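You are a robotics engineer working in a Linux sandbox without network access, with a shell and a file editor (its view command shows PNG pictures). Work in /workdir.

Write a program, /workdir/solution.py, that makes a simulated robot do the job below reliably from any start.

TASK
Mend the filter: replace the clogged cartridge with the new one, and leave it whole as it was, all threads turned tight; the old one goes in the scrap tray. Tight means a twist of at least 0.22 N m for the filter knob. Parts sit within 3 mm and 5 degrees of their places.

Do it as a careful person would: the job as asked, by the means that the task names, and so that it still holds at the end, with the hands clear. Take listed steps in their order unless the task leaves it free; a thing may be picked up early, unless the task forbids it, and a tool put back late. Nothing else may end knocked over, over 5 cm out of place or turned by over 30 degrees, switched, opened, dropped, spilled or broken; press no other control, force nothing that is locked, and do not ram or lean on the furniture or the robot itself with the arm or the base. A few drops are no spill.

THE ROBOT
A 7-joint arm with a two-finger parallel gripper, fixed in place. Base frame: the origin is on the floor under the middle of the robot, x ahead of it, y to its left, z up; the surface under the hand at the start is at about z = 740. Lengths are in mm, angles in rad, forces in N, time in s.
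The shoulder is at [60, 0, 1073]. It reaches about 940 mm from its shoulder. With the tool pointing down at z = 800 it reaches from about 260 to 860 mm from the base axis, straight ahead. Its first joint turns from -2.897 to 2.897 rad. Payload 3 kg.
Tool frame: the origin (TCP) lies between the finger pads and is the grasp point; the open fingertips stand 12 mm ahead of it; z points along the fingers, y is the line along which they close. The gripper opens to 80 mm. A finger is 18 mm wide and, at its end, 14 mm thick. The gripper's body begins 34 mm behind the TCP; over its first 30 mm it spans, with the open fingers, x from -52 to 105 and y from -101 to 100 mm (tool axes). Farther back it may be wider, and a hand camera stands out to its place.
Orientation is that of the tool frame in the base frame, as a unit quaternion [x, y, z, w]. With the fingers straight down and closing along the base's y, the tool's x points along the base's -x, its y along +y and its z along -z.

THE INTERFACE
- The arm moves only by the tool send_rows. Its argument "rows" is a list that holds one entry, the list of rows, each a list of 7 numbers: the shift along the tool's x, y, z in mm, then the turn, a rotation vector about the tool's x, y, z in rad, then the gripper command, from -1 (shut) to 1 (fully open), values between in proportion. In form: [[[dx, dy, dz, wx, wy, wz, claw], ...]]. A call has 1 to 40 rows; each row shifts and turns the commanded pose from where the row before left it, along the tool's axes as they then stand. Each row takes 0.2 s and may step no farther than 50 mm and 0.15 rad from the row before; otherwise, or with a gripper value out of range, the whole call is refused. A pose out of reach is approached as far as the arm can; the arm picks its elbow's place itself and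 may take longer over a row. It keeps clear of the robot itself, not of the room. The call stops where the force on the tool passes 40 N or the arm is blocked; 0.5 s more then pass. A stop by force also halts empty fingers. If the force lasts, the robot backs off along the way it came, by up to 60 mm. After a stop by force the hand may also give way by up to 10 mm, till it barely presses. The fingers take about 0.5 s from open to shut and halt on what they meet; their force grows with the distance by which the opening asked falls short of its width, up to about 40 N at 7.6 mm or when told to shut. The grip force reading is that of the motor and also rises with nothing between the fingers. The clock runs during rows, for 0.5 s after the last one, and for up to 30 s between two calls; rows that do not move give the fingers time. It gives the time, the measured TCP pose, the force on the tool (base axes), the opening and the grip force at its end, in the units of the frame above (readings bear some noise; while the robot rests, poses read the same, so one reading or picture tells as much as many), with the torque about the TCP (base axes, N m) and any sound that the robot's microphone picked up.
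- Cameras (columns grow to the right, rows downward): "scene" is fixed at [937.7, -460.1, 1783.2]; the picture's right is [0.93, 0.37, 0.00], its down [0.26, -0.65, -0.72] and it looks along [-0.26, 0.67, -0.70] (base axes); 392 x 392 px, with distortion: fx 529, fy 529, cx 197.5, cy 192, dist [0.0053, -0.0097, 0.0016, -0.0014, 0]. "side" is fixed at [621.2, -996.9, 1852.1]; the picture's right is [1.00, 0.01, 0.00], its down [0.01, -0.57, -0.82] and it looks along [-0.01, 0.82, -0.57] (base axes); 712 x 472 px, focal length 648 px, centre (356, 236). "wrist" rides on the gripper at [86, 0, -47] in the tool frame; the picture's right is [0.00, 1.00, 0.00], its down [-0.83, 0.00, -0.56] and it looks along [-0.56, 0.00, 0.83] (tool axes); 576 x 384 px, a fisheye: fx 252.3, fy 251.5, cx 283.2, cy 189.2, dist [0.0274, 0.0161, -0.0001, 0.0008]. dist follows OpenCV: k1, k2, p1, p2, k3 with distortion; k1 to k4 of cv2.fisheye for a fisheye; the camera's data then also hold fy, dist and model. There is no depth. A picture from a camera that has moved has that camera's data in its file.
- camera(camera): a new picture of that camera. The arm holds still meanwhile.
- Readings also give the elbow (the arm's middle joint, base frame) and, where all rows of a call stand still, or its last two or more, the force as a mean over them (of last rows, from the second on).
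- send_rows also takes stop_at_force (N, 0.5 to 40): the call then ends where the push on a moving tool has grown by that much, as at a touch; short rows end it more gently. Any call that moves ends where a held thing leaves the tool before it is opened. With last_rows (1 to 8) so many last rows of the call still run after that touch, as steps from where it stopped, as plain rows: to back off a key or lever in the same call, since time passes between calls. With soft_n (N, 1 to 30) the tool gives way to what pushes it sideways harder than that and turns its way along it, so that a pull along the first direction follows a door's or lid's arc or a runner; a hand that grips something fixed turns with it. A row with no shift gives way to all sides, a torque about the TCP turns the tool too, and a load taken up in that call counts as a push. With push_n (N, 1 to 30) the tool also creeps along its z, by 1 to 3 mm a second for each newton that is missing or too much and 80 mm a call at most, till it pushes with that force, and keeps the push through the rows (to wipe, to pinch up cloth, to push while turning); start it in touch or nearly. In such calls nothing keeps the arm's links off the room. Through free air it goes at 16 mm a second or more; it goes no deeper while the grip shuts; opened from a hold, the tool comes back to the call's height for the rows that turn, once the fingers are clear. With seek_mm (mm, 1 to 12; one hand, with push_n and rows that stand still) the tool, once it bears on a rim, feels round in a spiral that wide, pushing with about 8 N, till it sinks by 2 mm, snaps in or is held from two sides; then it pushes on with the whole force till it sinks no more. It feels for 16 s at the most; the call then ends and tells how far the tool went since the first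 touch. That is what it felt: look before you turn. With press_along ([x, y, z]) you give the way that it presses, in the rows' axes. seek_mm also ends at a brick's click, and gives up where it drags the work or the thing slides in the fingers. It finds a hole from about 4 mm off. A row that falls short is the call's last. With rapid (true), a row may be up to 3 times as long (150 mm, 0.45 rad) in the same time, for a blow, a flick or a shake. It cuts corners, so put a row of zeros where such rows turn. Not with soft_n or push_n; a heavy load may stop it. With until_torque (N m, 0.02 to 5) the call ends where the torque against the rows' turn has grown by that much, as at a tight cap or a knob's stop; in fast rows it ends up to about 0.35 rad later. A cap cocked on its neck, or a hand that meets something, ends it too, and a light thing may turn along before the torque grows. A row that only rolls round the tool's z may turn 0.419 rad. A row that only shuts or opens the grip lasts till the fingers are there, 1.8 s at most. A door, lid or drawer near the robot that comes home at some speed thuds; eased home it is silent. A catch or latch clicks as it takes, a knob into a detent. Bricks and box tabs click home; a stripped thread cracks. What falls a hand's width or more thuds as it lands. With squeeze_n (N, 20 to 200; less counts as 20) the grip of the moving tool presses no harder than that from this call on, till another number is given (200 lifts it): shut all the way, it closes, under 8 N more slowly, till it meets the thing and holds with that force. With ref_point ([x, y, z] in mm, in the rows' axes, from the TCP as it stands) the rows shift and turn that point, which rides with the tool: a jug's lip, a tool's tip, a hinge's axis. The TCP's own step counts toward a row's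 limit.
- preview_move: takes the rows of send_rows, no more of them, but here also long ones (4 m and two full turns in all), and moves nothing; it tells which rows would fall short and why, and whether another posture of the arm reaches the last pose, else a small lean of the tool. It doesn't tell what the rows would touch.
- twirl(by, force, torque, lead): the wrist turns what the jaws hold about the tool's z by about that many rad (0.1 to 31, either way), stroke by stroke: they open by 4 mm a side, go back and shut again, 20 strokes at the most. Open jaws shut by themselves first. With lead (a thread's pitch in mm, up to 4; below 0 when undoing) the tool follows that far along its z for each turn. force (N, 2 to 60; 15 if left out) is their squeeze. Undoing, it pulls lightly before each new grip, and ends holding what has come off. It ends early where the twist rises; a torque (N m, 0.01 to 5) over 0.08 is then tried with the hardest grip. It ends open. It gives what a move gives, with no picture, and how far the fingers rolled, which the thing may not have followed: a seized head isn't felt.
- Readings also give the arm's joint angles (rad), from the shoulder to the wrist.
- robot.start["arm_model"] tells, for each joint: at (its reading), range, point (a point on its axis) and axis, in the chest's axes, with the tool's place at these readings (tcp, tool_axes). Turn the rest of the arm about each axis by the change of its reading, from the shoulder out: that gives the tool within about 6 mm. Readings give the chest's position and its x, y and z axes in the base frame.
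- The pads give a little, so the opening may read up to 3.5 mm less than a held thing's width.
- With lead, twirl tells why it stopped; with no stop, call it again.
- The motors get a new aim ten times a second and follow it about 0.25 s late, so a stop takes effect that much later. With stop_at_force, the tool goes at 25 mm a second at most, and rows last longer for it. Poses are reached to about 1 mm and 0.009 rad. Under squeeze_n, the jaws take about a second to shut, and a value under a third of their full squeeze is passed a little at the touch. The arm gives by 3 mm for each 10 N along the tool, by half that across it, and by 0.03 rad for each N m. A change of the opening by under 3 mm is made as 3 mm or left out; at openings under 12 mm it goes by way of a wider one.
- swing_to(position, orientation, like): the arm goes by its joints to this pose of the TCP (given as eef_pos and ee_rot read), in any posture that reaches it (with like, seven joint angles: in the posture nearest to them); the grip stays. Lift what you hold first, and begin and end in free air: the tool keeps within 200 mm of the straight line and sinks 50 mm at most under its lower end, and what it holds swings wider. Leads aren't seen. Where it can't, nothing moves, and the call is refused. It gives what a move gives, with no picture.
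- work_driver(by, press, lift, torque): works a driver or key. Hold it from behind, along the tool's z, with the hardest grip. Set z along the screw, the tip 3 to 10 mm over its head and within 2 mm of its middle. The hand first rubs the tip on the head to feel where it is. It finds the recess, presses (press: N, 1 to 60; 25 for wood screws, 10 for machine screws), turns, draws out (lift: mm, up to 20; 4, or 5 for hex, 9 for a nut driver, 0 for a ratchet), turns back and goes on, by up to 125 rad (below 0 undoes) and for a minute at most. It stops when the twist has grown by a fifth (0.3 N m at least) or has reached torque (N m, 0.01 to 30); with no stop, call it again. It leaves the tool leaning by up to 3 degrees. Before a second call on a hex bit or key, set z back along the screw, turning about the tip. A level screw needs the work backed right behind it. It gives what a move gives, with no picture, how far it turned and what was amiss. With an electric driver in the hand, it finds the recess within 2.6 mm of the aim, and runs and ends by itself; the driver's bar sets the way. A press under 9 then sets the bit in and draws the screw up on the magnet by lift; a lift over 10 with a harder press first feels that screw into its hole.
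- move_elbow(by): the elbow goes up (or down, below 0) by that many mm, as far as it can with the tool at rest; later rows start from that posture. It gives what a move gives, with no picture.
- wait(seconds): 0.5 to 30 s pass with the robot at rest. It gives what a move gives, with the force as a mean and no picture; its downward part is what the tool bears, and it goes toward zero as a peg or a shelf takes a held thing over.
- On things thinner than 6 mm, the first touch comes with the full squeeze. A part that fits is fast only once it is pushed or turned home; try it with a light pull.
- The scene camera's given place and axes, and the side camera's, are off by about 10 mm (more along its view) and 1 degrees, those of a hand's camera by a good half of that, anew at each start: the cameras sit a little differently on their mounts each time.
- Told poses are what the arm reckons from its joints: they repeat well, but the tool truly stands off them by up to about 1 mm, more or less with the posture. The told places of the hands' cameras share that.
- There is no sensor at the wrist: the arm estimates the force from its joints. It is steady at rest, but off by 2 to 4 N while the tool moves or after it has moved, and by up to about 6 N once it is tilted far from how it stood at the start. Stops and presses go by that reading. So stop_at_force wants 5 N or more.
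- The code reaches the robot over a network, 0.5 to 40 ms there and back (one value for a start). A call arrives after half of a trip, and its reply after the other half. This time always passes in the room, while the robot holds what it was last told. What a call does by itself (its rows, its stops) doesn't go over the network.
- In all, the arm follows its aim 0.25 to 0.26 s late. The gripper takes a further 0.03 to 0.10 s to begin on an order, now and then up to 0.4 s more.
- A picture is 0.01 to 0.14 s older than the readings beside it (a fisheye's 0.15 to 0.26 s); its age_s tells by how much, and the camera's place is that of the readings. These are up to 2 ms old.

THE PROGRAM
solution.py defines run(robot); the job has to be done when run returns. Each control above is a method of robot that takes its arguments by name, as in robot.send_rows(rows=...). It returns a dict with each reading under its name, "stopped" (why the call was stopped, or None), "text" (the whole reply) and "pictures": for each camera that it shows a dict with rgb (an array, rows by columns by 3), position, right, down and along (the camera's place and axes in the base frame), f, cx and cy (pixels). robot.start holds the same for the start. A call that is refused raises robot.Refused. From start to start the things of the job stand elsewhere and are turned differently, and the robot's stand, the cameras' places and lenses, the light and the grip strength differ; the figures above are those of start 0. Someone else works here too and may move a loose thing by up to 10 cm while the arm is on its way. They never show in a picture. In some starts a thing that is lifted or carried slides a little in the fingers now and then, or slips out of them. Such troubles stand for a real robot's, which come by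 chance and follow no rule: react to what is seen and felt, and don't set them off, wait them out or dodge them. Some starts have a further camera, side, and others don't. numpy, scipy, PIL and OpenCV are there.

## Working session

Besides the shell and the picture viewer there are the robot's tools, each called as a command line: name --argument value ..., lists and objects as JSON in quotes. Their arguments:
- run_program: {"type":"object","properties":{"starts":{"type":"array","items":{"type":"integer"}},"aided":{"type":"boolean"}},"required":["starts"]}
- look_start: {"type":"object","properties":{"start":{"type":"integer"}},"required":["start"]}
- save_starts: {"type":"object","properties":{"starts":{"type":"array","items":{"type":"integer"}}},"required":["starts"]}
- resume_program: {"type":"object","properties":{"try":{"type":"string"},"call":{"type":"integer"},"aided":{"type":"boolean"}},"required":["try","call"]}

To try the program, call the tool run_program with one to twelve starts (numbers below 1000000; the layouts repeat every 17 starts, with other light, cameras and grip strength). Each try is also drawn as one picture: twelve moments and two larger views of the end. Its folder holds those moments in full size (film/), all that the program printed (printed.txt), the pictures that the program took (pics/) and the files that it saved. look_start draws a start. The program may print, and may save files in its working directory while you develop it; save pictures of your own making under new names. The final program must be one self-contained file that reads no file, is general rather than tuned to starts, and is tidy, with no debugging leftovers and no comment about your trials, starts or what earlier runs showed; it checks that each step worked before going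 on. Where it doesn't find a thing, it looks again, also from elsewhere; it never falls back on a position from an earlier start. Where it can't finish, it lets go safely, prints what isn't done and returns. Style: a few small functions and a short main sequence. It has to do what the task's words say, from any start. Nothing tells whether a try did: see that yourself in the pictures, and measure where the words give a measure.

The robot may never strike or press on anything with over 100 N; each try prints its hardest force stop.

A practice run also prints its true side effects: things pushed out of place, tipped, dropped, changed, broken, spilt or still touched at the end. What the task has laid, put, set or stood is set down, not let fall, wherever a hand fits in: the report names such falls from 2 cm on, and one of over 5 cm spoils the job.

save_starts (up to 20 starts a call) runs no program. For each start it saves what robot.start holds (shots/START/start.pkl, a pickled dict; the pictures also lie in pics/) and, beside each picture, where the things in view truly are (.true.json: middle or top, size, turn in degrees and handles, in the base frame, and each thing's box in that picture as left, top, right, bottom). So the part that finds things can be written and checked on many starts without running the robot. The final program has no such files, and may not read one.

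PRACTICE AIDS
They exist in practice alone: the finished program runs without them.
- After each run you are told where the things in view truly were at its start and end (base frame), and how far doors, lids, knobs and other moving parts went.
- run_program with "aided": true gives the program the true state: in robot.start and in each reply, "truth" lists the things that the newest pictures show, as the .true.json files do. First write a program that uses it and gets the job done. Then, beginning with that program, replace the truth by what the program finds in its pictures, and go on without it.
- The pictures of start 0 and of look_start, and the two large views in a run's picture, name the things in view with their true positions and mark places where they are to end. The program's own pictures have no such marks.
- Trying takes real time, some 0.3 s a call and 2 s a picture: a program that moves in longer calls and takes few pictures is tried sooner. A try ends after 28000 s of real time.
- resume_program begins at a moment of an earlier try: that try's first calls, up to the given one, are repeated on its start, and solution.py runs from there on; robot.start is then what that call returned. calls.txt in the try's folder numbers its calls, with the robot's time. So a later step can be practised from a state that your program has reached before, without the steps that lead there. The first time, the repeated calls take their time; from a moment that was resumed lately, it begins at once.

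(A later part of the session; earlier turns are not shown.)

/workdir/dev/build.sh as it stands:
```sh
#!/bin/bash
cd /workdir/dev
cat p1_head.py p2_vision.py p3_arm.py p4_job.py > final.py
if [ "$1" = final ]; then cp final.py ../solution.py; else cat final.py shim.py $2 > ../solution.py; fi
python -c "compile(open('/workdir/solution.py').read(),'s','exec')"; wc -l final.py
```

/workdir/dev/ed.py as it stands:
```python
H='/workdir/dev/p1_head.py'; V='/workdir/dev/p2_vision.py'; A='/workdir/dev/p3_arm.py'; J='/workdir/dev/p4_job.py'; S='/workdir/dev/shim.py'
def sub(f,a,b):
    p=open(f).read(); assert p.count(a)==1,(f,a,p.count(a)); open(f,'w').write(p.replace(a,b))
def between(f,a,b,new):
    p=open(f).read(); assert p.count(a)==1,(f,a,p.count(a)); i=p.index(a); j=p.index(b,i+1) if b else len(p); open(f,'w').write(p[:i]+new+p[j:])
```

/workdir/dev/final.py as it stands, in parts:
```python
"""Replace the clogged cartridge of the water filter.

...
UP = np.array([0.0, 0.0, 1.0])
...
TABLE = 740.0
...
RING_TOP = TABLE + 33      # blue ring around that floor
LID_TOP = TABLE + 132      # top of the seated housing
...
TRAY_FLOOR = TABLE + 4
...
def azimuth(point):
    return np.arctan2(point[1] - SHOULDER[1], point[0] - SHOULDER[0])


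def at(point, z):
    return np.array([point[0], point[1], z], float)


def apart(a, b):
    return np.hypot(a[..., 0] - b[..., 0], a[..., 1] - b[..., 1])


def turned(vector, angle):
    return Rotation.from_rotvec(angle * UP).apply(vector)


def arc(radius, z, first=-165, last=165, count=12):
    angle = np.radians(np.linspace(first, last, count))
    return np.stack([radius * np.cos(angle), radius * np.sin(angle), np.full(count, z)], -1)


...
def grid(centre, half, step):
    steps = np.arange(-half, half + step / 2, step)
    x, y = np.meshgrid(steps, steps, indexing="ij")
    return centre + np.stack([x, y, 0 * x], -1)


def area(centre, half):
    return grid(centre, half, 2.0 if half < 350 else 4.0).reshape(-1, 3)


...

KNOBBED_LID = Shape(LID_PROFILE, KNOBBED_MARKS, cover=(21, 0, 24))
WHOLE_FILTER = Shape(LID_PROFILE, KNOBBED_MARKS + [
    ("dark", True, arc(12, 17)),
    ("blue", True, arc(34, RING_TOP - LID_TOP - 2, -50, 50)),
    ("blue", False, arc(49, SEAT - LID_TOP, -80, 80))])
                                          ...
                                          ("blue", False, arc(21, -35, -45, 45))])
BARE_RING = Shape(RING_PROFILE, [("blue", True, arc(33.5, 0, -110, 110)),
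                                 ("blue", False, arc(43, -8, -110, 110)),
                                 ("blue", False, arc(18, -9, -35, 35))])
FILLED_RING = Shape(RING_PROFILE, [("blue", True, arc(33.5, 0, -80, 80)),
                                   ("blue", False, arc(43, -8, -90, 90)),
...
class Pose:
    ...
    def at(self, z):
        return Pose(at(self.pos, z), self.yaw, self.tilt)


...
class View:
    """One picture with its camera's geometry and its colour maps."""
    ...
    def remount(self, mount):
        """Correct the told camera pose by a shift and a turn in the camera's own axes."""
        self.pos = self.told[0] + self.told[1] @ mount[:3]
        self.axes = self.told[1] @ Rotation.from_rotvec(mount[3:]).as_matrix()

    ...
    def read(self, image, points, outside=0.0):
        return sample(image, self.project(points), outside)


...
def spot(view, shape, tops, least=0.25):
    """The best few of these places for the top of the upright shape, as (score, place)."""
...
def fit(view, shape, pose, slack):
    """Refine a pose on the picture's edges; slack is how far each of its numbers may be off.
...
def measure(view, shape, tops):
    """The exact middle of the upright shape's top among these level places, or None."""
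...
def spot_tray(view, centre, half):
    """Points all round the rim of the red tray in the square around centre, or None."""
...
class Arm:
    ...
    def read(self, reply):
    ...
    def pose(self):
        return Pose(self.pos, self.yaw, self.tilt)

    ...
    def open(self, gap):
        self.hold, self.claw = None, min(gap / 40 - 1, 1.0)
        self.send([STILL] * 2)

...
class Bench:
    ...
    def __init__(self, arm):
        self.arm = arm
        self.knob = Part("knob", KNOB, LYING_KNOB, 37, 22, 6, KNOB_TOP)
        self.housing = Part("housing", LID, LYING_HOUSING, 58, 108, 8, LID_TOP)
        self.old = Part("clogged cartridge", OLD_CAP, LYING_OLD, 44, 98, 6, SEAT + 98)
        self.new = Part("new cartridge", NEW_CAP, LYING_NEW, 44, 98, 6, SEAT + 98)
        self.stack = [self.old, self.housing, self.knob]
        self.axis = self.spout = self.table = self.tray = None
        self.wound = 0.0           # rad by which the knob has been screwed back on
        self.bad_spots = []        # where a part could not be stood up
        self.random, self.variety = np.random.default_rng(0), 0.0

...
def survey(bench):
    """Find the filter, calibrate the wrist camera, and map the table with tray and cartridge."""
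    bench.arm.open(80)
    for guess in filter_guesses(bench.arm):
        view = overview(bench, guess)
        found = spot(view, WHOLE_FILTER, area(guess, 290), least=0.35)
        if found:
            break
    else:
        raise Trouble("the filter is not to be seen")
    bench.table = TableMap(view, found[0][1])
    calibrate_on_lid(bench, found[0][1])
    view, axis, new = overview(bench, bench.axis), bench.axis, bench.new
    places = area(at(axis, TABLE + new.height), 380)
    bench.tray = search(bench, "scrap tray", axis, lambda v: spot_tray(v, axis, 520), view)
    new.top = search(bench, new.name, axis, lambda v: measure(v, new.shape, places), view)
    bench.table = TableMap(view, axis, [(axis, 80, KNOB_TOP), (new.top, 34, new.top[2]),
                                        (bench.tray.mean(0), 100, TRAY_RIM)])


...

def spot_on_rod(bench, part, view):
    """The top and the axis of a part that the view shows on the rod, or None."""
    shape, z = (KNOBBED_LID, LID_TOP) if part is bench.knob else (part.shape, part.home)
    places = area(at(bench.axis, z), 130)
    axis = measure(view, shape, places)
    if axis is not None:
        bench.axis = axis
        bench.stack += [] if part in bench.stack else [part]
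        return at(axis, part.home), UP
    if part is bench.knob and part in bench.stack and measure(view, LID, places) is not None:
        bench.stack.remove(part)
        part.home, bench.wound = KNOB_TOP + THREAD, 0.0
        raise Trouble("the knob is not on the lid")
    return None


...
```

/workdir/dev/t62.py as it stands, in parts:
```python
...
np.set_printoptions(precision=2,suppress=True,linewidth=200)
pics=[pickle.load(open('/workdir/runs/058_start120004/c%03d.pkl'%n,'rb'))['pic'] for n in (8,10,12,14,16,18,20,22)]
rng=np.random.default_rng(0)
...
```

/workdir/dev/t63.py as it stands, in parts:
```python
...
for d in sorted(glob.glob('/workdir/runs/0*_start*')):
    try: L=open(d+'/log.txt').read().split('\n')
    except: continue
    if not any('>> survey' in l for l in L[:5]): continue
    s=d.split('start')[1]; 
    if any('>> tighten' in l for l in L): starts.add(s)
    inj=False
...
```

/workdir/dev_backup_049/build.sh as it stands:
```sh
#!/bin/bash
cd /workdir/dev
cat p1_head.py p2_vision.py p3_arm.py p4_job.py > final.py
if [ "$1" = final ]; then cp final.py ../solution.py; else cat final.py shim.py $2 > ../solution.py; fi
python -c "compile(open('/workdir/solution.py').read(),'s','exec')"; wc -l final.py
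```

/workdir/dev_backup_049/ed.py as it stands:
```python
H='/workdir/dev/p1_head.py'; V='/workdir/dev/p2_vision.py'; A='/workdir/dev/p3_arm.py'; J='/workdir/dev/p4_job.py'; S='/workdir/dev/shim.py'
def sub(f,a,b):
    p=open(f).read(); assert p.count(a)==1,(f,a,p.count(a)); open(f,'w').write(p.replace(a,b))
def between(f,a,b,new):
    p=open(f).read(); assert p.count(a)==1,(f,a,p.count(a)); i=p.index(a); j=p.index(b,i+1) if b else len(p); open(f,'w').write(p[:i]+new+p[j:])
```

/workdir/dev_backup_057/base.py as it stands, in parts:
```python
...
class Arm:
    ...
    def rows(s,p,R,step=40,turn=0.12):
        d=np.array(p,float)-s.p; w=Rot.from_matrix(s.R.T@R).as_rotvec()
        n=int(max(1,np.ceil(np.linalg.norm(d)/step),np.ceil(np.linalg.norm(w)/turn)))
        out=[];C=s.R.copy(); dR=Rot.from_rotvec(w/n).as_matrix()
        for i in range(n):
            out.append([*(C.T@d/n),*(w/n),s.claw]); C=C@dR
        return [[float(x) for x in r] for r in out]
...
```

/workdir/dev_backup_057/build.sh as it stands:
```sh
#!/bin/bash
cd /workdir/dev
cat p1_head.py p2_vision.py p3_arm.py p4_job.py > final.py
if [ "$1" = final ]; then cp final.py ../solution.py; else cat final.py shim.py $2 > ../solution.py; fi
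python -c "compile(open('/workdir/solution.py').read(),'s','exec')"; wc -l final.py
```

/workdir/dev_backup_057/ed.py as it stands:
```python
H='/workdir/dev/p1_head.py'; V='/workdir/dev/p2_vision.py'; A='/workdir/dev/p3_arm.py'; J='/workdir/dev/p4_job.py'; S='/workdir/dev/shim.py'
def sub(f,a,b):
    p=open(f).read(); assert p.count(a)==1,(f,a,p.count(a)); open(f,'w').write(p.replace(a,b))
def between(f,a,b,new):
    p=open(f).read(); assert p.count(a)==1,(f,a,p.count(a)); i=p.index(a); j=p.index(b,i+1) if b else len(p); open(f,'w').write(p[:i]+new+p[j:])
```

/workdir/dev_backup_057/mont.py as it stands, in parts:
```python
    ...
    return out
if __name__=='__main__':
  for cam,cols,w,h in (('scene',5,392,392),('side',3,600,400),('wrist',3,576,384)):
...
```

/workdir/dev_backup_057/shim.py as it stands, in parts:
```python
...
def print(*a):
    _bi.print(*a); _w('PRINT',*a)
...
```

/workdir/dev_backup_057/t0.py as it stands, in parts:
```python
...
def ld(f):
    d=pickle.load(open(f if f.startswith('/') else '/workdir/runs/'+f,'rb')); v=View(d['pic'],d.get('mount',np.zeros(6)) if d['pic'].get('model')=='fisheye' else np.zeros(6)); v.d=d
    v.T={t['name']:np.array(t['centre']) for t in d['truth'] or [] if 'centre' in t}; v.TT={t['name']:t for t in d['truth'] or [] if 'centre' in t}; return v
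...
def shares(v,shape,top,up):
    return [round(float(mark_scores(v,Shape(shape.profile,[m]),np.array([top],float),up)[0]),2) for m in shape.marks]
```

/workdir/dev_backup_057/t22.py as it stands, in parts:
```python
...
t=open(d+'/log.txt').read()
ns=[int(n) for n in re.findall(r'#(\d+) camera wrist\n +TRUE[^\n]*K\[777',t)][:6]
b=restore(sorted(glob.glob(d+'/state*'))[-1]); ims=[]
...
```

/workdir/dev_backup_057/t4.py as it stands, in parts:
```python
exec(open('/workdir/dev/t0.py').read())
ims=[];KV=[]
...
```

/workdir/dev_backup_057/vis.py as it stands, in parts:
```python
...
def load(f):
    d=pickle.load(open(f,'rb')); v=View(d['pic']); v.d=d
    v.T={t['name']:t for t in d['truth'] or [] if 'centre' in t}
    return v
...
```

```bash
cd /workdir/dev && cat > t64.py <<'E'
exec(open('/workdir/dev/t0.py').read())
import re,collections
from multiprocessing import Pool
def probe(v,shape,c,z):
    tops=area(at(c,z),14); f=spot(v,shape,tops,least=0.0001)
    if not f: return 0,0,0
    s,r=f[0]; pose,share=fit(v,shape,r,(5,5,0 if shape.ripple else 1,0,0))
    return s,share,abs(pose[2]-z)/(0.06*(v.pos[2]-z))
def one(d):
    L=open(d+'/log.txt').read().split('\n'); out=collections.defaultdict(list); n=None; ax=None
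    for l in L:
        m=re.match(r'  #(\d+) camera wrist',l)
        if m: n=int(m[1])
        m=re.match(r'   = (spot_on_table|spot_on_rod) \. (.*) \. -> \(\[(.*?)\],\[0\. 0\. 1\.\]',l)
        m2=re.match(r'   = find_filter .*\[(.*)\]',l)
        if not(m or m2): continue
        v=ld(d+'/c%03d.pkl'%n)
        if m:
            p=np.array(m[3].split(),float); k=m[2]
            sh={'knob':'KNOB','housing':'LID','clogged cartridge':'OLD_CAP','new cartridge':'NEW_CAP'}[k]; z=p[2]
            if k=='knob' and m[1]=='spot_on_rod': sh,z='KNOBBED_LID',872
            key=sh+('_rod' if m[1]=='spot_on_rod' else '')
        else:
            p=np.array(m2[1].split(),float); z=p[2]
            sh='LID' if z>800 else max(('BARE_RING','FILLED_RING'),key=lambda s:probe(v,globals()[s],p,z)[0]); key=sh+'_f'
        out[key].append(probe(v,globals()[sh],p,z)+(n,))
    return d.split('/')[-1],dict(out)
if __name__=='__main__':
    ds={}
    for d in sorted(glob.glob('/workdir/runs/0[2-6]*_start*')):
        try: t=open(d+'/log.txt').read()
        except: continue
        if '>> tighten' in t and '>> survey' in t and 'spot_on_rod' in t: ds[d.split('start')[1]]=d
    R=Pool(4).map(one,list(ds.values())); print(len(R))
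    pickle.dump(R,open('t64.pk','wb'))
    for key in sorted({k for _,o in R for k in o}):
        for i,nm,sg in((0,'score',1),(1,'share',1),(2,'dz',-1)):
            x=sorted((sg*max(sg*r[i] for r in o[key]) if 0 else sg*np.median([r[i] for r in o[key]]),d) for d,o in R if key in o)
            print('%-16s %-5s med %.2f worst'%(key,nm,sg*x[len(x)//2][0]),' '.join('%.2f(%s)'%(sg*a,d.replace('_start',':')) for a,d in x[:3]))
E
nproc; time python t64.py
```

```text
2
110
BARE_RING_f      score med 1.00 worst 0.99(021:11) 1.00(029:70008) 1.00(051:102014)
BARE_RING_f      share med 0.93 worst 0.71(050:5001) 0.71(051:102000) 0.72(023:707)
BARE_RING_f      dz    med 0.08 worst 0.26(020:4) 0.24(050:5001) 0.20(021:21)
FILLED_RING_f    score med 1.00 worst 0.73(047:70014) 0.89(047:70018) 0.89(060:140001)
FILLED_RING_f    share med 1.00 worst 0.88(047:70020) 0.99(028:5006) 1.00(020:1)
FILLED_RING_f    dz    med 0.09 worst 0.18(022:28) 0.18(050:909) 0.17(023:505)
KNOB             score med 0.99 worst 0.87(029:70009) 0.90(047:70014) 0.91(022:2)
KNOB             share med 0.94 worst 0.78(060:140004) 0.80(057:110025) 0.83(023:808)
KNOB             dz    med 0.00 worst 0.00(020:1) 0.00(020:10) 0.00(020:16)
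KNOBBED_LID_rod  score med 1.00 worst 0.85(047:70014) 1.00(047:70021) 1.00(060:140004)
KNOBBED_LID_rod  share med 1.00 worst 0.94(020:1) 0.94(057:110025) 0.94(021:12)
KNOBBED_LID_rod  dz    med 0.03 worst 0.07(049:81007) 0.07(060:140008) 0.06(057:110025)
LID              score med 1.00 worst 0.94(060:140001) 0.95(057:102010) 0.96(029:70002)
LID              share med 1.00 worst 0.96(029:70010) 0.97(049:81006) 0.97(049:81008)
LID              dz    med 0.05 worst 0.12(021:12) 0.12(050:92001) 0.11(058:102008)
LID_f            score med 0.96 worst 0.86(029:70010) 0.90(021:17) 0.91(029:70009)
LID_f            share med 0.94 worst 0.82(020:16) 0.85(057:102003) 0.85(029:70010)
LID_f            dz    med 0.03 worst 0.21(049:81003) 0.15(047:70018) 0.13(022:28)
LID_rod          score med 1.00 worst 0.96(029:70002) 0.96(047:70018) 0.97(060:140007)
LID_rod          share med 1.00 worst 0.97(022:28) 0.97(049:81003) 0.97(050:5011)
LID_rod          dz    med 0.10 worst 0.20(023:808) 0.20(023:303) 0.19(022:2)
NEW_CAP          score med 1.00 worst 0.83(023:808) 0.89(060:140001) 0.89(029:70002)
NEW_CAP          share med 0.98 worst 0.85(050:81009) 0.88(028:5002) 0.90(050:5001)
NEW_CAP          dz    med 0.08 worst 0.30(050:92001) 0.27(029:70003) 0.25(028:5012)
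NEW_CAP_rod      score med 0.98 worst 0.90(047:70014) 0.93(057:110025) 0.95(047:70017)
NEW_CAP_rod      share med 1.00 worst 0.93(020:7) 0.93(021:11) 0.93(022:28)
NEW_CAP_rod      dz    med 0.07 worst 0.20(060:140011) 0.19(023:808) 0.18(028:5002)
OLD_CAP          score med 1.00 worst 0.92(047:70014) 0.93(020:4) 0.97(049:81007)
OLD_CAP          share med 0.99 worst 0.89(047:70021) 0.89(049:81008) 0.90(058:102008)
OLD_CAP          dz    med 0.41 worst 0.51(047:70020) 0.51(050:5001) 0.51(060:140004)
OLD_CAP_rod      score med 0.97 worst 0.89(047:70014) 0.95(060:140007) 0.95(060:140004)
OLD_CAP_rod      share med 0.97 worst 0.93(020:7) 0.93(022:28) 0.93(023:101)
OLD_CAP_rod      dz    med 0.05 worst 0.21(022:28) 0.15(060:140005) 0.14(047:70011)
real	0m59.355s
user	1m45.415s
sys	0m10.017s
```

```bash
cd /workdir/dev && cat > t65.py <<'E'
exec(open('/workdir/dev/t0.py').read())
import re
np.set_printoptions(precision=2,suppress=True,linewidth=200)
R=pickle.load(open('t64.pk','rb')); rows=[]
for d,o in R:
    d='/workdir/runs/'+d; L=open(d+'/log.txt').read().split('\n'); n=None; got=False
    ns=[]
    for l in L:
        m=re.match(r'  #(\d+) camera wrist',l)
        if m: ns.append(int(m[1]))
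        if '= spot_tray' in l: break
    v=ld(d+'/c%03d.pkl'%ns[-1]); v0=ld(d+'/c%03d.pkl'%ns[0]); v0.remount(np.zeros(6))
    c=v.T['clear filter housing']; pts=at(c,TABLE)+turned(arc(130,0,120,240,30),azimuth(c))
    rgb=np.median(np.stack([v.read(v.rgb[...,k],pts) for k in range(3)],-1),0)
    f=spot(v0,WHOLE_FILTER,area(at(c,LID_TOP),290),least=0.01); good=[s for s,p in f if apart(p,c)<45]; bad=[s for s,p in f if apart(p,c)>=45]
    t=v.TT.get('scrap tray'); red=np.nan
    if t: red=v.read(v.colour['red'],grid(at(t['centre'],TRAY_FLOOR),35,3).reshape(-1,3)).mean()
    raw=np.asarray(v.d['pic']['rgb'],float); noise=np.median(np.abs(raw-v.rgb)[40:200,150:420])
    rows.append((d.split('/')[-1],rgb.mean(),np.log(rgb[1]/rgb[0]),np.log(rgb[2]/rgb[0]),noise,max(good+[0]),max(bad+[0]),red))
A=np.array([r[1:] for r in rows])
for i,nm in enumerate('bright g/r b/r noise whole false red'.split()):
    o=[k for k in np.argsort(A[:,i]) if np.isfinite(A[k,i])]
    print('%-7s med %.2f sd %.2f'%(nm,np.nanmedian(A[:,i]),np.nanstd(A[:,i])),'low',' '.join('%.2f(%s)'%(A[k,i],rows[k][0][9:]) for k in o[:4]),'high',' '.join('%.2f(%s)'%(A[k,i],rows[k][0][9:]) for k in o[-4:]))
E
time python t65.py
```

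```text
bright  med 149.24 sd 20.40 low 92.98(70010) 117.44(28) 118.95(102015) 122.43(1) high 189.75(70005) 192.46(70003) 193.70(70009) 236.64(13)
g/r     med -0.08 sd 0.04 low -0.18(70009) -0.16(70021) -0.16(17) -0.16(140004) high -0.02(110027) -0.01(5003) 0.01(81011) 0.01(70014)
b/r     med -0.29 sd 0.07 low -0.44(70009) -0.43(70002) -0.42(140004) -0.41(17) high -0.17(5003) -0.16(13) -0.15(81011) -0.07(70014)
noise   med 0.53 sd 0.22 low 0.29(707) 0.29(92002) 0.30(303) 0.30(5005) high 1.01(70013) 1.01(70014) 1.01(70018) 1.05(70019)
whole   med 0.86 sd 0.09 low 0.46(140004) 0.54(2) 0.59(70014) 0.66(70009) high 0.95(5012) 0.96(102010) 0.96(5008) 0.97(404)
false   med 0.10 sd 0.00 low 0.10(707) 0.10(202) 0.10(120004) 0.10(70012) high 0.10(120003) 0.10(5002) 0.10(22) 0.10(1111)
red     med 1.00 sd 0.01 low 0.96(110021) 0.97(70021) 0.99(17) 0.99(102015) high 1.00(404) 1.00(102000) 1.00(5004) 1.00(81001)
real	0m11.991s
user	0m11.073s
sys	0m0.523s
```

```bash
cd /workdir/dev && cat > t66.py <<'E'
exec(open('/workdir/dev/t0.py').read())
import re
from multiprocessing import Pool
np.set_printoptions(precision=2,suppress=True,linewidth=200)
R=dict(pickle.load(open('t64.pk','rb')))
def first(d):
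    L=open(d+'/log.txt').read().split('\n'); ns=[]
    for l in L:
        m=re.match(r'  #(\d+) camera wrist',l)
        if m: ns.append(int(m[1]))
        if '= spot_tray' in l: break
    return ns
for k in R:
    if k.split('start')[1] in ('140004','2','70014','70009'):
        d='/workdir/runs/'+k; v=ld(d+'/c%03d.pkl'%first(d)[0]); v.remount(np.zeros(6)); c=v.T['clear filter housing']
        s,p=spot(v,WHOLE_FILTER,area(at(c,LID_TOP),290),least=0.01)[0]; print(k,round(s,2),shares(v,WHOLE_FILTER,p,UP))
CASTS={'none':None,'warm':(-.23,-.54,149),'cool':(.06,-.03,149),'green':(.06,-.35,149),'magenta':(-.22,-.2,149),'dim':(-.08,-.29,65),'glare':(-.08,-.29,250),'warmdim':(-.18,-.45,85),'coolglare':(0,-.1,235)}
def job(k):
    d='/workdir/runs/'+k; ns=first(d); v=ld(d+'/c%03d.pkl'%ns[-1]); c=v.T['clear filter housing']; pts=at(c,TABLE)+turned(arc(130,0,120,240,30),azimuth(c))
    rgb=np.median(np.stack([v.read(v.rgb[...,i],pts) for i in range(3)],-1),0); out={}
    L=open(d+'/log.txt').read().split('\n'); items=[]
    for l in L:
        m=re.match(r'  #(\d+) camera wrist',l)
        if m: n=int(m[1])
        m=re.match(r'   = (spot_on_table|spot_on_rod) \. (.*) \. -> \(\[(.*?)\],\[0\. 0\. 1\.\]',l)
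        if m:
            p=np.array(m[3].split(),float); sh={'knob':'KNOB','housing':'LID','clogged cartridge':'OLD_CAP','new cartridge':'NEW_CAP'}[m[2]]
            if m[2]=='knob' and m[1]=='spot_on_rod': sh,p='KNOBBED_LID',at(p,872)
            items.append((n,sh,p))
    for key,shp in (('BARE_RING_f','BARE_RING'),('FILLED_RING_f','FILLED_RING')):
        for r in R[k].get(key,[]): items.append((r[3],shp,at(c,RING_TOP)))
    for name,t in CASTS.items():
        g=np.ones(3)
        if t: w=np.exp([0,t[0],t[1]]); g=w*t[2]/w.mean()/rgb
        def V(n,cal=True):
            x=pickle.load(open(d+'/c%03d.pkl'%n,'rb')); p=dict(x['pic']); p['rgb']=np.clip(p['rgb']*g,0,255).round(); return View(p,x['mount'] if cal else np.zeros(6))
        f=spot(V(ns[0],False),WHOLE_FILTER,area(at(c,LID_TOP),290),least=0.01); o={'whole':[f[0][0] if f and apart(f[0][1],c)<45 else 0]}
        o['tray']=[spot_tray(V(ns[-1]),at(c,872),520) is not None]
        for n,sh,p in items:
            r=measure(V(n),globals()[sh],area(p,20)); o.setdefault(sh,[]).append(r is not None and apart(r,p)<4)
        out[name]={a:np.mean(b) for a,b in o.items()}
    return out
if __name__=='__main__':
    ks=[k for k in R if k[:3] in('060','050')][::2]; O=Pool(2).map(job,ks)
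    for name in CASTS: print('%-10s'%name,' '.join('%s %.2f/%.2f'%(a,np.mean([o[name][a] for o in O]),np.min([o[name][a] for o in O])) for a in O[0][name]))
E
time python t66.py
```

```text
022_start2 0.54 [0.77, 1.0, 0.94, 0.79, 0.94, 1.0]
029_start70009 0.66 [0.95, 1.0, 0.99, 0.94, 0.74, 1.0]
047_start70014 0.59 [0.95, 1.0, 0.77, 0.87, 1.0, 0.91]
060_start140004 0.46 [0.67, 1.0, 1.0, 0.82, 0.84, 1.0]Traceback (most recent call last):
  File "/workdir/dev/t66.py", line 45, in <module>
    for name in CASTS: print('%-10s'%name,' '.join('%s %.2f/%.2f'%(a,np.mean([o[name][a] for o in O]),np.min([o[name][a] for o in O])) for a in O[0][name]))
                                          ~~~~~~~~^^^^^^^^^^^^^^^^^^^^^^^^^^^^^^^^^^^^^^^^^^^^^^^^^^^^^^^^^^^^^^^^^^^^^^^^^^^^^^^^^^^^^^^^^^^^^^^^^^^^^^^^^
  File "/workdir/dev/t66.py", line 45, in <genexpr>
    for name in CASTS: print('%-10s'%name,' '.join('%s %.2f/%.2f'%(a,np.mean([o[name][a] for o in O]),np.min([o[name][a] for o in O])) for a in O[0][name]))
                                                                              ~~~~~~~^^^
KeyError: 'BARE_RING'

real	1m22.507s
user	2m26.960s
sys	0m15.288s
```

```bash
cd /workdir/dev && sed -i "s/for o in O\])/for o in O if a in o[name]])/g" t66.py && time python t66.py | tail -9
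```

```text
none       whole 0.81/0.46 tray 1.00/1.00 KNOBBED_LID 1.00/1.00 LID 1.00/1.00 OLD_CAP 1.00/1.00 NEW_CAP 1.00/1.00 KNOB 1.00/1.00 BARE_RING 1.00/1.00 FILLED_RING 1.00/1.00
warm       whole 0.52/0.25 tray 1.00/1.00 KNOBBED_LID 1.00/1.00 LID 1.00/1.00 OLD_CAP 1.00/1.00 NEW_CAP 1.00/1.00 KNOB 1.00/1.00 BARE_RING 1.00/1.00 FILLED_RING 1.00/1.00
cool       whole 0.50/0.38 tray 1.00/1.00 KNOBBED_LID 1.00/1.00 LID 1.00/1.00 OLD_CAP 1.00/1.00 NEW_CAP 1.00/1.00 KNOB 0.96/0.50 BARE_RING 0.62/0.00 FILLED_RING 0.96/0.50
green      whole 0.78/0.55 tray 1.00/1.00 KNOBBED_LID 1.00/1.00 LID 1.00/1.00 OLD_CAP 1.00/1.00 NEW_CAP 1.00/1.00 KNOB 1.00/1.00 BARE_RING 1.00/1.00 FILLED_RING 1.00/1.00
magenta    whole 0.85/0.68 tray 1.00/1.00 KNOBBED_LID 1.00/1.00 LID 1.00/1.00 OLD_CAP 1.00/1.00 NEW_CAP 1.00/1.00 KNOB 0.96/0.50 BARE_RING 1.00/1.00 FILLED_RING 1.00/1.00
dim        whole 0.79/0.56 tray 1.00/1.00 KNOBBED_LID 1.00/1.00 LID 1.00/1.00 OLD_CAP 1.00/1.00 NEW_CAP 1.00/1.00 KNOB 1.00/1.00 BARE_RING 1.00/1.00 FILLED_RING 1.00/1.00
glare      whole 0.78/0.52 tray 1.00/1.00 KNOBBED_LID 1.00/1.00 LID 1.00/1.00 OLD_CAP 1.00/1.00 NEW_CAP 1.00/1.00 KNOB 0.96/0.50 BARE_RING 1.00/1.00 FILLED_RING 1.00/1.00
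warmdim    whole 0.63/0.36 tray 1.00/1.00 KNOBBED_LID 1.00/1.00 LID 1.00/1.00 OLD_CAP 1.00/1.00 NEW_CAP 1.00/1.00 KNOB 1.00/1.00 BARE_RING 1.00/1.00 FILLED_RING 1.00/1.00
coolglare  whole 0.75/0.64 tray 1.00/1.00 KNOBBED_LID 1.00/1.00 LID 1.00/1.00 OLD_CAP 1.00/1.00 NEW_CAP 1.00/1.00 KNOB 0.96/0.50 BARE_RING 1.00/1.00 FILLED_RING 1.00/1.00
real	1m27.805s
user	2m33.774s
sys	0m16.416s
```

```bash
cd /workdir/dev && python - <<'E'
from ed import *
sub(J,'''area(guess, 290), least=0.35)''','''area(guess, 290))''')
E
./build.sh dev
```

```text
1447 final.py
```

run_program --starts '[150012,150013,150014,150015,150016,150017,150018,150019,150020,150021,150022,150023]' --aided true

```text
start 150012: the program ran to its end; ended at 748 s after 204 calls; force stops 0; side effects: none; picture: runs/061_start150012/film.png
truly, at the start (base frame, mm): cartridge middle [861.0, 262.0, 789.0], turned -105.0 degrees; clear filter housing middle [704.0, 300.0, 818.0], turned -45.0 degrees; filter knob middle [704.0, 300.0, 883.0], turned -45.0 degrees; clogged cartridge middle [704.0, 300.0, 813.0], turned -45.0 degrees; scrap tray top [478.0, 460.0, 744.0], turned -65.0 degrees
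truly, at the end (base frame, mm): cartridge middle [703.0, 301.0, 813.0], turned -106.0 degrees; clear filter housing middle [704.0, 302.0, 818.0], turned -45.0 degrees; filter knob middle [704.0, 301.0, 883.0], turned -43.0 degrees; clogged cartridge middle [480.0, 464.0, 793.0], turned -46.0 degrees; scrap tray top [478.0, 460.0, 744.0], turned -65.0 degrees; scrap tray middle [478.0, 460.0, 752.0], turned -65.0 degrees; filter base middle [711.0, 296.0, 813.0], turned -46.0 degrees; syrup caddy leaflet middle [722.0, 687.0, 873.0], turned 135.0 degrees
The filter has its new cartridge and is closed tight; the old one is in the tray.

start 150013: the program ran to its end; ended at 726 s after 196 calls; force stops 0; side effects: none; picture: runs/061_start150013/film.png
truly, at the start (base frame, mm): cartridge middle [817.0, 85.0, 789.0], turned -148.0 degrees; clear filter housing middle [739.0, 265.0, 818.0], turned -45.0 degrees; filter knob middle [739.0, 265.0, 883.0], turned -45.0 degrees; clogged cartridge middle [739.0, 265.0, 813.0], turned -45.0 degrees; scrap tray top [491.0, 385.0, 744.0], turned -29.0 degrees; scrap tray middle [491.0, 385.0, 752.0], turned -29.0 degrees
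truly, at the end (base frame, mm): cartridge middle [739.0, 265.0, 813.0], turned -149.0 degrees; clear filter housing middle [739.0, 266.0, 818.0], turned -47.0 degrees; filter knob middle [739.0, 266.0, 883.0], turned -47.0 degrees; clogged cartridge middle [490.0, 393.0, 793.0], turned -46.0 degrees; scrap tray top [491.0, 385.0, 744.0], turned -29.0 degrees; scrap tray middle [491.0, 385.0, 752.0], turned -29.0 degrees; filter base middle [746.0, 260.0, 813.0], turned -46.0 degrees; syrup caddy leaflet middle [758.0, 651.0, 873.0], turned 135.0 degrees
The filter has its new cartridge and is closed tight; the old one is in the tray.

start 150014: the program ran to its end; ended at 1050 s after 355 calls; force stops 0; side effects: none; picture: runs/061_start150014/film.png
truly, at the start (base frame, mm): cartridge middle [741.0, 55.0, 789.0], turned 23.0 degrees; clear filter housing middle [774.0, 230.0, 818.0], turned -45.0 degrees; filter knob middle [774.0, 230.0, 883.0], turned -45.0 degrees; clogged cartridge middle [774.0, 230.0, 813.0], turned -45.0 degrees; scrap tray top [596.0, 343.0, 744.0], turned -16.0 degrees; scrap tray middle [596.0, 343.0, 752.0], turned -16.0 degrees; filter base middle [782.0, 224.0, 813.0], turned -45.0 degrees
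truly, at the end (base frame, mm): cartridge middle [776.0, 230.0, 813.0], turned -71.0 degrees; clear filter housing middle [775.0, 230.0, 818.0], turned -31.0 degrees; filter knob middle [775.0, 230.0, 883.0], turned -75.0 degrees; clogged cartridge middle [599.0, 348.0, 793.0], turned -45.0 degrees; scrap tray top [596.0, 343.0, 744.0], turned -16.0 degrees; scrap tray middle [596.0, 343.0, 752.0], turned -16.0 degrees; filter base middle [783.0, 224.0, 813.0], turned -45.0 degrees; syrup caddy leaflet middle [793.0, 616.0, 873.0], turned 135.0 degrees
Trying to fit the new cartridge: the new cartridge slipped out of the fingers
Trying to fit the new cartridge: the new cartridge slipped out of the fingers
Trying to fit the new cartridge: the new cartridge slipped out of the fingers
Trying to put the housing on: the housing slipped out of the fingers
The filter has its new cartridge and is closed tight; the old one is in the tray.

start 150015: the program ran to its end; ended at 747 s after 196 calls; force stops 0; side effects: none; picture: runs/061_start150015/film.png
truly, at the start (base frame, mm): cartridge middle [782.0, 172.0, 789.0], turned -85.0 degrees; clear filter housing middle [704.0, 301.0, 818.0], turned -45.0 degrees; filter knob middle [704.0, 301.0, 883.0], turned -45.0 degrees; clogged cartridge middle [704.0, 301.0, 813.0], turned -45.0 degrees; scrap tray top [555.0, 544.0, 744.0], turned -35.0 degrees
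truly, at the end (base frame, mm): cartridge middle [704.0, 300.0, 813.0], turned -87.0 degrees; clear filter housing middle [704.0, 299.0, 818.0], turned -46.0 degrees; filter knob middle [703.0, 299.0, 883.0], turned -39.0 degrees; clogged cartridge middle [553.0, 552.0, 793.0], turned -45.0 degrees; scrap tray top [555.0, 544.0, 744.0], turned -35.0 degrees; scrap tray middle [555.0, 544.0, 752.0], turned -35.0 degrees; syrup caddy leaflet middle [722.0, 687.0, 873.0], turned 135.0 degrees; filter base middle [711.0, 294.0, 813.0], turned -46.0 degrees; syrup pump middle [750.0, 891.0, 819.0], turned 135.0 degrees
The filter has its new cartridge and is closed tight; the old one is in the tray.

start 150016: the program ran to its end; ended at 776 s after 224 calls; force stops 0; side effects: none; picture: runs/061_start150016/film.png
truly, at the start (base frame, mm): cartridge middle [914.0, 79.0, 789.0], turned -120.0 degrees; clear filter housing middle [810.0, 194.0, 818.0], turned -45.0 degrees; filter knob middle [810.0, 194.0, 883.0], turned -45.0 degrees; clogged cartridge middle [810.0, 194.0, 813.0], turned -45.0 degrees; scrap tray top [653.0, 317.0, 744.0], turned -34.0 degrees; scrap tray middle [653.0, 317.0, 752.0], turned -34.0 degrees
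truly, at the end (base frame, mm): cartridge middle [808.0, 193.0, 813.0], turned -122.0 degrees; clear filter housing middle [809.0, 193.0, 818.0], turned -49.0 degrees; filter knob middle [809.0, 193.0, 883.0], turned -92.0 degrees; clogged cartridge middle [656.0, 321.0, 793.0], turned -45.0 degrees; scrap tray top [653.0, 317.0, 744.0], turned -34.0 degrees; scrap tray middle [653.0, 317.0, 752.0], turned -34.0 degrees; filter base middle [817.0, 187.0, 813.0], turned -48.0 degrees; syrup caddy leaflet middle [828.0, 581.0, 873.0], turned 135.0 degrees; filter leaflet middle [1067.0, 338.0, 873.0], turned -45.0 degrees
Trying to take the housing off: the housing slipped out of the fingers
The filter has its new cartridge and is closed tight; the old one is in the tray.

start 150017: the program ran to its end; ended at 716 s after 188 calls; force stops 0; side effects: none; picture: runs/061_start150017/film.png
truly, at the start (base frame, mm): cartridge middle [490.0, 289.0, 789.0], turned -33.0 degrees; clear filter housing middle [633.0, 301.0, 818.0], turned -45.0 degrees; filter knob middle [633.0, 301.0, 883.0], turned -45.0 degrees; clogged cartridge middle [633.0, 301.0, 813.0], turned -45.0 degrees; scrap tray top [422.0, 449.0, 744.0], turned -65.0 degrees
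truly, at the end (base frame, mm): cartridge middle [632.0, 303.0, 813.0], turned -39.0 degrees; clear filter housing middle [632.0, 303.0, 818.0], turned -45.0 degrees; filter knob middle [632.0, 302.0, 883.0], turned -20.0 degrees; clogged cartridge middle [422.0, 458.0, 793.0], turned -44.0 degrees; scrap tray top [422.0, 449.0, 744.0], turned -65.0 degrees; scrap tray middle [422.0, 449.0, 752.0], turned -65.0 degrees; filter base middle [639.0, 297.0, 813.0], turned -45.0 degrees; syrup caddy leaflet middle [651.0, 687.0, 873.0], turned 135.0 degrees
The filter has its new cartridge and is closed tight; the old one is in the tray.

start 150018: the program ran to its end; ended at 706 s after 191 calls; force stops 1, the hardest at 40 N; side effects: none; picture: runs/061_start150018/film.png
truly, at the start (base frame, mm): cartridge middle [866.0, 98.0, 789.0], turned -3.0 degrees; clear filter housing middle [704.0, 230.0, 818.0], turned -45.0 degrees; filter knob middle [704.0, 230.0, 883.0], turned -45.0 degrees; clogged cartridge middle [704.0, 230.0, 813.0], turned -45.0 degrees; scrap tray top [579.0, 479.0, 744.0], turned -72.0 degrees
truly, at the end (base frame, mm): cartridge middle [704.0, 230.0, 813.0], turned -4.0 degrees; clear filter housing middle [704.0, 230.0, 818.0], turned -46.0 degrees; filter knob middle [703.0, 230.0, 883.0], turned -43.0 degrees; clogged cartridge middle [582.0, 482.0, 793.0], turned -46.0 degrees; scrap tray top [579.0, 479.0, 744.0], turned -72.0 degrees; scrap tray middle [579.0, 479.0, 752.0], turned -72.0 degrees; syrup caddy leaflet middle [722.0, 616.0, 873.0], turned 135.0 degrees; filter base middle [711.0, 225.0, 813.0], turned -46.0 degrees; syrup pump middle [750.0, 820.0, 819.0], turned 135.0 degrees
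The filter has its new cartridge and is closed tight; the old one is in the tray.

start 150019: the program ran to its end; ended at 738 s after 194 calls; force stops 0; side effects: none; picture: runs/061_start150019/film.png
truly, at the start (base frame, mm): cartridge middle [663.0, 149.0, 789.0], turned 57.0 degrees; clear filter housing middle [633.0, 301.0, 818.0], turned -45.0 degrees; filter knob middle [633.0, 301.0, 883.0], turned -45.0 degrees; clogged cartridge middle [633.0, 301.0, 813.0], turned -45.0 degrees; scrap tray top [508.0, 506.0, 744.0], turned -38.0 degrees
truly, at the end (base frame, mm): cartridge middle [633.0, 300.0, 813.0], turned 53.0 degrees; clear filter housing middle [634.0, 300.0, 818.0], turned -47.0 degrees; filter knob middle [634.0, 300.0, 883.0], turned -71.0 degrees; clogged cartridge middle [507.0, 512.0, 793.0], turned -45.0 degrees; scrap tray top [508.0, 506.0, 744.0], turned -38.0 degrees; scrap tray middle [508.0, 506.0, 752.0], turned -38.0 degrees; syrup caddy leaflet middle [651.0, 687.0, 873.0], turned 135.0 degrees; filter base middle [641.0, 295.0, 813.0], turned -49.0 degrees; filter leaflet middle [890.0, 445.0, 873.0], turned -45.0 degrees
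The filter has its new cartridge and is closed tight; the old one is in the tray.

start 150020: the program ran to its end; ended at 786 s after 215 calls; force stops 1, the hardest at 40 N; side effects: none; picture: runs/061_start150020/film.png
truly, at the start (base frame, mm): cartridge middle [654.0, 268.0, 789.0], turned -110.0 degrees; clear filter housing middle [527.0, 406.0, 818.0], turned -45.0 degrees; filter knob middle [527.0, 406.0, 883.0], turned -45.0 degrees; clogged cartridge middle [527.0, 406.0, 813.0], turned -45.0 degrees; scrap tray top [299.0, 520.0, 744.0], turned -31.0 degrees; filter base middle [535.0, 401.0, 813.0], turned -45.0 degrees; scrap tray middle [299.0, 520.0, 752.0], turned -31.0 degrees; torch canister middle [728.0, 191.0, 775.0], turned -45.0 degrees
truly, at the end (base frame, mm): cartridge middle [528.0, 406.0, 813.0], turned -112.0 degrees; clear filter housing middle [527.0, 405.0, 818.0], turned -46.0 degrees; filter knob middle [527.0, 406.0, 883.0], turned -35.0 degrees; clogged cartridge middle [297.0, 526.0, 793.0], turned -45.0 degrees; scrap tray top [299.0, 520.0, 744.0], turned -31.0 degrees; scrap tray middle [299.0, 520.0, 752.0], turned -31.0 degrees; filter base middle [534.0, 400.0, 813.0], turned -46.0 degrees; syrup caddy leaflet middle [546.0, 793.0, 873.0], turned 135.0 degrees
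Trying to take the knob off: the knob slipped out of the fingers
The filter has its new cartridge and is closed tight; the old one is in the tray.

start 150021: the program ran to its end; ended at 711 s after 192 calls; force stops 0; side effects: none; picture: runs/061_start150021/film.png
truly, at the start (base frame, mm): cartridge middle [745.0, 26.0, 789.0], turned 167.0 degrees; clear filter housing middle [739.0, 265.0, 818.0], turned -45.0 degrees; filter knob middle [739.0, 265.0, 883.0], turned -45.0 degrees; clogged cartridge middle [739.0, 265.0, 813.0], turned -45.0 degrees; scrap tray top [500.0, 340.0, 744.0], turned -38.0 degrees
truly, at the end (base frame, mm): cartridge middle [740.0, 264.0, 813.0], turned 167.0 degrees; clear filter housing middle [740.0, 264.0, 818.0], turned -46.0 degrees; filter knob middle [739.0, 265.0, 883.0], turned -43.0 degrees; clogged cartridge middle [503.0, 343.0, 793.0], turned -45.0 degrees; scrap tray top [500.0, 340.0, 744.0], turned -38.0 degrees; scrap tray middle [500.0, 340.0, 752.0], turned -38.0 degrees; filter base middle [747.0, 259.0, 813.0], turned -46.0 degrees; syrup caddy leaflet middle [758.0, 651.0, 873.0], turned 135.0 degrees
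The filter has its new cartridge and is closed tight; the old one is in the tray.

start 150022: the program ran to its end; ended at 754 s after 203 calls; force stops 0; side effects: none; picture: runs/061_start150022/film.png
truly, at the start (base frame, mm): cartridge middle [550.0, 683.0, 789.0], turned -31.0 degrees; clear filter housing middle [385.0, 610.0, 818.0], turned 0.0 degrees; filter knob middle [385.0, 610.0, 883.0], turned 0.0 degrees; clogged cartridge middle [385.0, 610.0, 813.0], turned 0.0 degrees; scrap tray top [99.0, 563.0, 744.0], turned -23.0 degrees; scrap tray middle [99.0, 563.0, 752.0], turned -23.0 degrees; filter base middle [394.0, 612.0, 813.0], turned 0.0 degrees
truly, at the end (base frame, mm): cartridge middle [385.0, 609.0, 813.0], turned -33.0 degrees; clear filter housing middle [386.0, 609.0, 818.0], turned -1.0 degrees; filter knob middle [385.0, 609.0, 883.0], turned -3.0 degrees; clogged cartridge middle [97.0, 568.0, 793.0], turned 0.0 degrees; scrap tray top [99.0, 563.0, 744.0], turned -23.0 degrees; scrap tray middle [99.0, 563.0, 752.0], turned -23.0 degrees; syrup caddy leaflet middle [125.0, 896.0, 873.0], turned -180.0 degrees; filter base middle [394.0, 611.0, 813.0], turned -1.0 degrees
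The filter has its new cartridge and is closed tight; the old one is in the tray.

start 150023: the program ran to its end; ended at 755 s after 205 calls; force stops 0; side effects: none; picture: runs/061_start150023/film.png
truly, at the start (base frame, mm): cartridge middle [870.0, 131.0, 789.0], turned 92.0 degrees; clear filter housing middle [774.0, 230.0, 818.0], turned -45.0 degrees; filter knob middle [774.0, 230.0, 883.0], turned -45.0 degrees; clogged cartridge middle [774.0, 230.0, 813.0], turned -45.0 degrees; scrap tray top [556.0, 360.0, 744.0], turned -51.0 degrees; scrap tray middle [556.0, 360.0, 752.0], turned -51.0 degrees
truly, at the end (base frame, mm): cartridge middle [775.0, 230.0, 813.0], turned 90.0 degrees; clear filter housing middle [775.0, 230.0, 818.0], turned -47.0 degrees; filter knob middle [774.0, 230.0, 883.0], turned -56.0 degrees; clogged cartridge middle [559.0, 363.0, 793.0], turned -45.0 degrees; scrap tray top [556.0, 360.0, 744.0], turned -51.0 degrees; scrap tray middle [556.0, 360.0, 752.0], turned -51.0 degrees; filter base middle [782.0, 225.0, 813.0], turned -47.0 degrees; syrup caddy leaflet middle [793.0, 616.0, 873.0], turned 135.0 degrees
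The filter has its new cartridge and is closed tight; the old one is in the tray.
```

```bash
cd /workdir/dev && python sum.py 061 | grep -v "tak-knob:" | cut -c1-210; grep -h "passed its limit" /workdir/runs/0[4-6]*/log.txt | grep -v "run 057" | sed -E 's/ +/ /g' | cut -c1-135 | tail -12
```

```text
061_start150012 real 808 s, cpu 10 twists [0.26, 0.28, 0.27, 0.25, 0.45, 0.57]
061_start150013 real 808 s, cpu 9 twists [-0.06, 0.18, 0.26, 0.24, 0.46, 0.36]
061_start150014 real 1027 s, cpu 21 twists [0.31, 0.29, 0.46, 0.62]
   #100 send 38r [  15.2  177.8 -160.9] c-1.00  t374.6 [733.7, 69.7, 854.5] F [-1.3, -0.5, -0.3] Tz -0.01 gap 0.0 STOP stopped in row 5: the held thing left the tool
  PRINT Trying to fit the new cartridge: the new cartridge slipped out of the fingers
   #113 send 38r [  13.7  178.4 -161. ] c-1.00  t397.4 [733.3, 65.2, 855.7] F [0.8, 0.3, -0.2] Tz -0.21 gap 0.0 STOP stopped in row 5: the held thing left the tool
  PRINT Trying to fit the new cartridge: the new cartridge slipped out of the fingers
   >> make_room . new cartridge
   >> grasp . new cartridge Hold(new cartridge [80.8  0.  29.4] tilt -110 turn 90)
   >> grasp . new cartridge Hold(new cartridge [ 5.2  0.  -3. ] tilt -60 turn 0)
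   #173 send 29r [-11.3   3.3 -79.7] c-1.00  t525.9 [689.1, 35.4, 847.6] F [-1.8, -0.6, -0.5] Tz 0.1 gap 0.0 STOP stopped in row 8: the held thing left the tool
  PRINT Trying to fit the new cartridge: the new cartridge slipped out of the fingers
   >> make_room . new cartridge
   >> grasp . new cartridge Hold(new cartridge [ 5.2 -0.  -3. ] tilt -60 turn 0)
   #258 send 40r [  87.1  226.8 -161.2] c-1.00  t697.4 [761.6, -25.4, 862.5] F [-0.6, 0.8, 0.2] Tz -0.06 gap 4.9 STOP stopped in row 8: the held thing left the tool
  PRINT Trying to put the housing on: the housing slipped out of the fingers
   seek put-hous STOP stopped in row 4: it sank and bears again, or is held from two sides the tool went since the first touch: [0.4, -0.8, -6.6]
   >> right_knob . knob
061_start150015 real 824 s, cpu 9 twists [0.39, 0.11, 0.35, 0.29, 0.63]
061_start150016 real 837 s, cpu 11 twists [0.03, 0.14, 0.14, 0.33, 0.32, 0.51]
   #59 send 40r [  68.6 -138.2    9.8] c-1.00  t281.4 [810.5, 194.8, 945.9] F [0.0, -1.4, -1.4] Tz -0.12 gap 24.1 STOP stopped in row 7: the held thing left the tool
  PRINT Trying to take the housing off: the housing slipped out of the fingers
   >> right_knob . knob
061_start150017 real 808 s, cpu 9 twists [0.18, 0.33, 0.44]
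   seek put-knob   #149 send 4r [0. 0. 0.] c-1.00 {'push_n': 8, 'seek_mm': 5, 'press_along': [-0.005457593201398185, 0.0014833458444825838, 0.99998400705289]} t488.4 [631.9, 303.5, 893.2] F [-6.6, -5.1, 9.6] Tz
061_start150018 real 791 s, cpu 9 twists [0.01, 0.24, 0.46, 0.23, 0.6]
   #77 send 2r [0. 0. 0.] c-1.00 {'squeeze_n': 30} t312.5 [704.7, 228.3, 856.6] F [-0.5, -1.7, 1.7] Tz -0.05 gap 42.9 STOP stopped in row 2: the force on the tool passed its limit at 40 N (the readings are from
061_start150019 real 815 s, cpu 9 twists [0.17, 0.35, 0.18, 0.36, 0.43]
061_start150020 real 786 s, cpu 12 twists [0.22, 0.13, 0.4, 0.31, 0.48]
   tak-hous:0.3,-7.9/0.1 scr-clog:0.2,-6.6/0.4 put-new:0.5,-6.3/0.9 put-hous:0.4,-8.0/0.2 put-knob:-0.6,-5.7/0.1
   #42 send 36r [-126.5 -112.8  130.2] c-1.00  t248.4 [408.8, 345.0, 780.1] F [0.1, 0.2, 1.3] Tz -0.04 gap 3.1 STOP stopped in row 28: the held thing left the tool
  PRINT Trying to take the knob off: the knob slipped out of the fingers
   >> right_knob . knob
   >> right_knob . knob
   #130 send 8r [ 0.3  0.  23.8] c-1.00 {'stop_at_force': 7} t456.1 [530.1, 406.8, 857.2] F [-0.4, 0.5, 1.4] Tz -0.2 gap 43.2 STOP stopped in row 7: the force on the tool passed its limit at 40 N (the readings 
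061_start150021 real 766 s, cpu 9 twists [0.23, 0.16, 0.04, 0.59, 0.35]
061_start150022 real 793 s, cpu 9 twists [-0.03, 0.26, 0.17, 0.43, 0.55]
061_start150023 real 830 s, cpu 9 twists [-0.12, 0.2, 0.32, 0.27, 0.31, 0.41, 0.6]
   seek put-hous STOP stopped in row 4: it sank and bears again, or is held from two sides the tool went since the first touch: [-1.0, -0.1, -16.6]
PRINT Trying to free the hand: the arm fell short of a pose (stopped in row 4: the force on the tool passed its limit at 41 N (the read
 #298 send 31r [149.7 46.5 68. ] c-1.00 t989.0 [755.6, 153.3, 889.4] F [-3.8, -1.2, -4.7] Tz 0.08 gap 36.1 STOP stopped in row 4: the f
PRINT Trying to free the hand: the arm fell short of a pose (stopped in row 4: the force on the tool passed its limit at 52 N (the read
 #299 send 40r [ 88.5 -190.3 56.9] c-1.00 t990.4 [757.4, 153.6, 889.9] F [-4.7, -0.6, -3.9] Tz 0.28 gap 36.1 STOP stopped in row 4: the
PRINT Trying to free the hand: the arm fell short of a pose (stopped in row 4: the force on the tool passed its limit at 47 N (the read
 #300 send 40r [ -7.2 -144.8 65. ] c-1.00 t991.9 [759.9, 154.0, 890.6] F [-6.6, -0.6, -2.6] Tz -0.02 gap 36.1 STOP stopped in row 4: th
PRINT Trying to free the hand: the arm fell short of a pose (stopped in row 4: the force on the tool passed its limit at 44 N (the read
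 #301 send 25r [ 94.7 30.2 101.4] c-1.00 t994.1 [745.6, 150.3, 889.9] F [-0.6, 1.2, -10.7] Tz 0.16 gap 36.2 STOP stopped in row 8: the 
PRINT Trying to free the hand: the arm fell short of a pose (stopped in row 8: the force on the tool passed its limit at 53 N (the read
 #179 send 8r [ 0.2 -0. 23.8] c-1.00 {'stop_at_force': 7} t565.4 [384.5, 610.7, 864.3] F [0.1, 1.5, 0.3] Tz 0.02 gap 57.5 STOP stopped 
 #77 send 2r [0. 0. 0.] c-1.00 {'squeeze_n': 30} t312.5 [704.7, 228.3, 856.6] F [-0.5, -1.7, 1.7] Tz -0.05 gap 42.9 STOP stopped in row
 #130 send 8r [ 0.3 0. 23.8] c-1.00 {'stop_at_force': 7} t456.1 [530.1, 406.8, 857.2] F [-0.4, 0.5, 1.4] Tz -0.2 gap 43.2 STOP stopped 
```

```bash
cd /workdir/dev && grep -l "crack" /workdir/runs/0[3-6]*/log.txt | wc -l; ./build.sh final && python - <<'E'
import ast,re,collections
src=open('/workdir/solution.py').read(); t=ast.parse(src)
words=collections.Counter(re.findall(r'[A-Za-z_]\w*',src))
names=set()
for n in ast.walk(t):
    if isinstance(n,(ast.FunctionDef,ast.ClassDef)): names.add(n.name)
    if isinstance(n,ast.Name) and isinstance(n.ctx,ast.Store): names.add(n.id)
    if isinstance(n,ast.Attribute) and isinstance(n.ctx,ast.Store): names.add(n.attr)
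    if isinstance(n,ast.arg): names.add(n.arg)
    if isinstance(n,ast.alias): names.add(n.name)
print('used once:',[n for n in names if words[n]<2])
print('colours:',{c:src.count('"%s"'%c) for c in 'blue bluish dark black brown teal red soot'.split()})
L=sorted(((n.end_lineno-n.lineno+1,n.name) for n in ast.walk(t) if isinstance(n,ast.FunctionDef)),reverse=True); print(len(L),L[:6])
print('long lines',sum(len(l)>100 for l in src.split('\n')))
print([l.strip() for l in src.split('\n') if 'print(' in l])
E
md5sum ../solution.py; diff /workdir/final_059.py ../solution.py
```

```text
0
1447 final.py
used once: ['numpy', 'run']
colours: {'blue': 24, 'bluish': 7, 'dark': 3, 'black': 15, 'brown': 5, 'teal': 4, 'red': 3, 'soot': 4}
123 [(33, '__init__'), (33, '__init__'), (32, 'put_on_rod'), (27, 'grips'), (25, 'trace'), (21, 'low_way')]
long lines 0
['print(f"Trying to {name}: {trouble}")', 'print("Not done:", ", ".join(step[0] for step in steps))', 'print("The filter has its new cartridge and is closed tight; the old one is in the tray.")']
67f70a31f5a14dc3fbddeb5f4450f396  ../solution.py
968c968
<         found = spot(view, WHOLE_FILTER, area(guess, 290), least=0.35)
---
>         found = spot(view, WHOLE_FILTER, area(guess, 290))
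```

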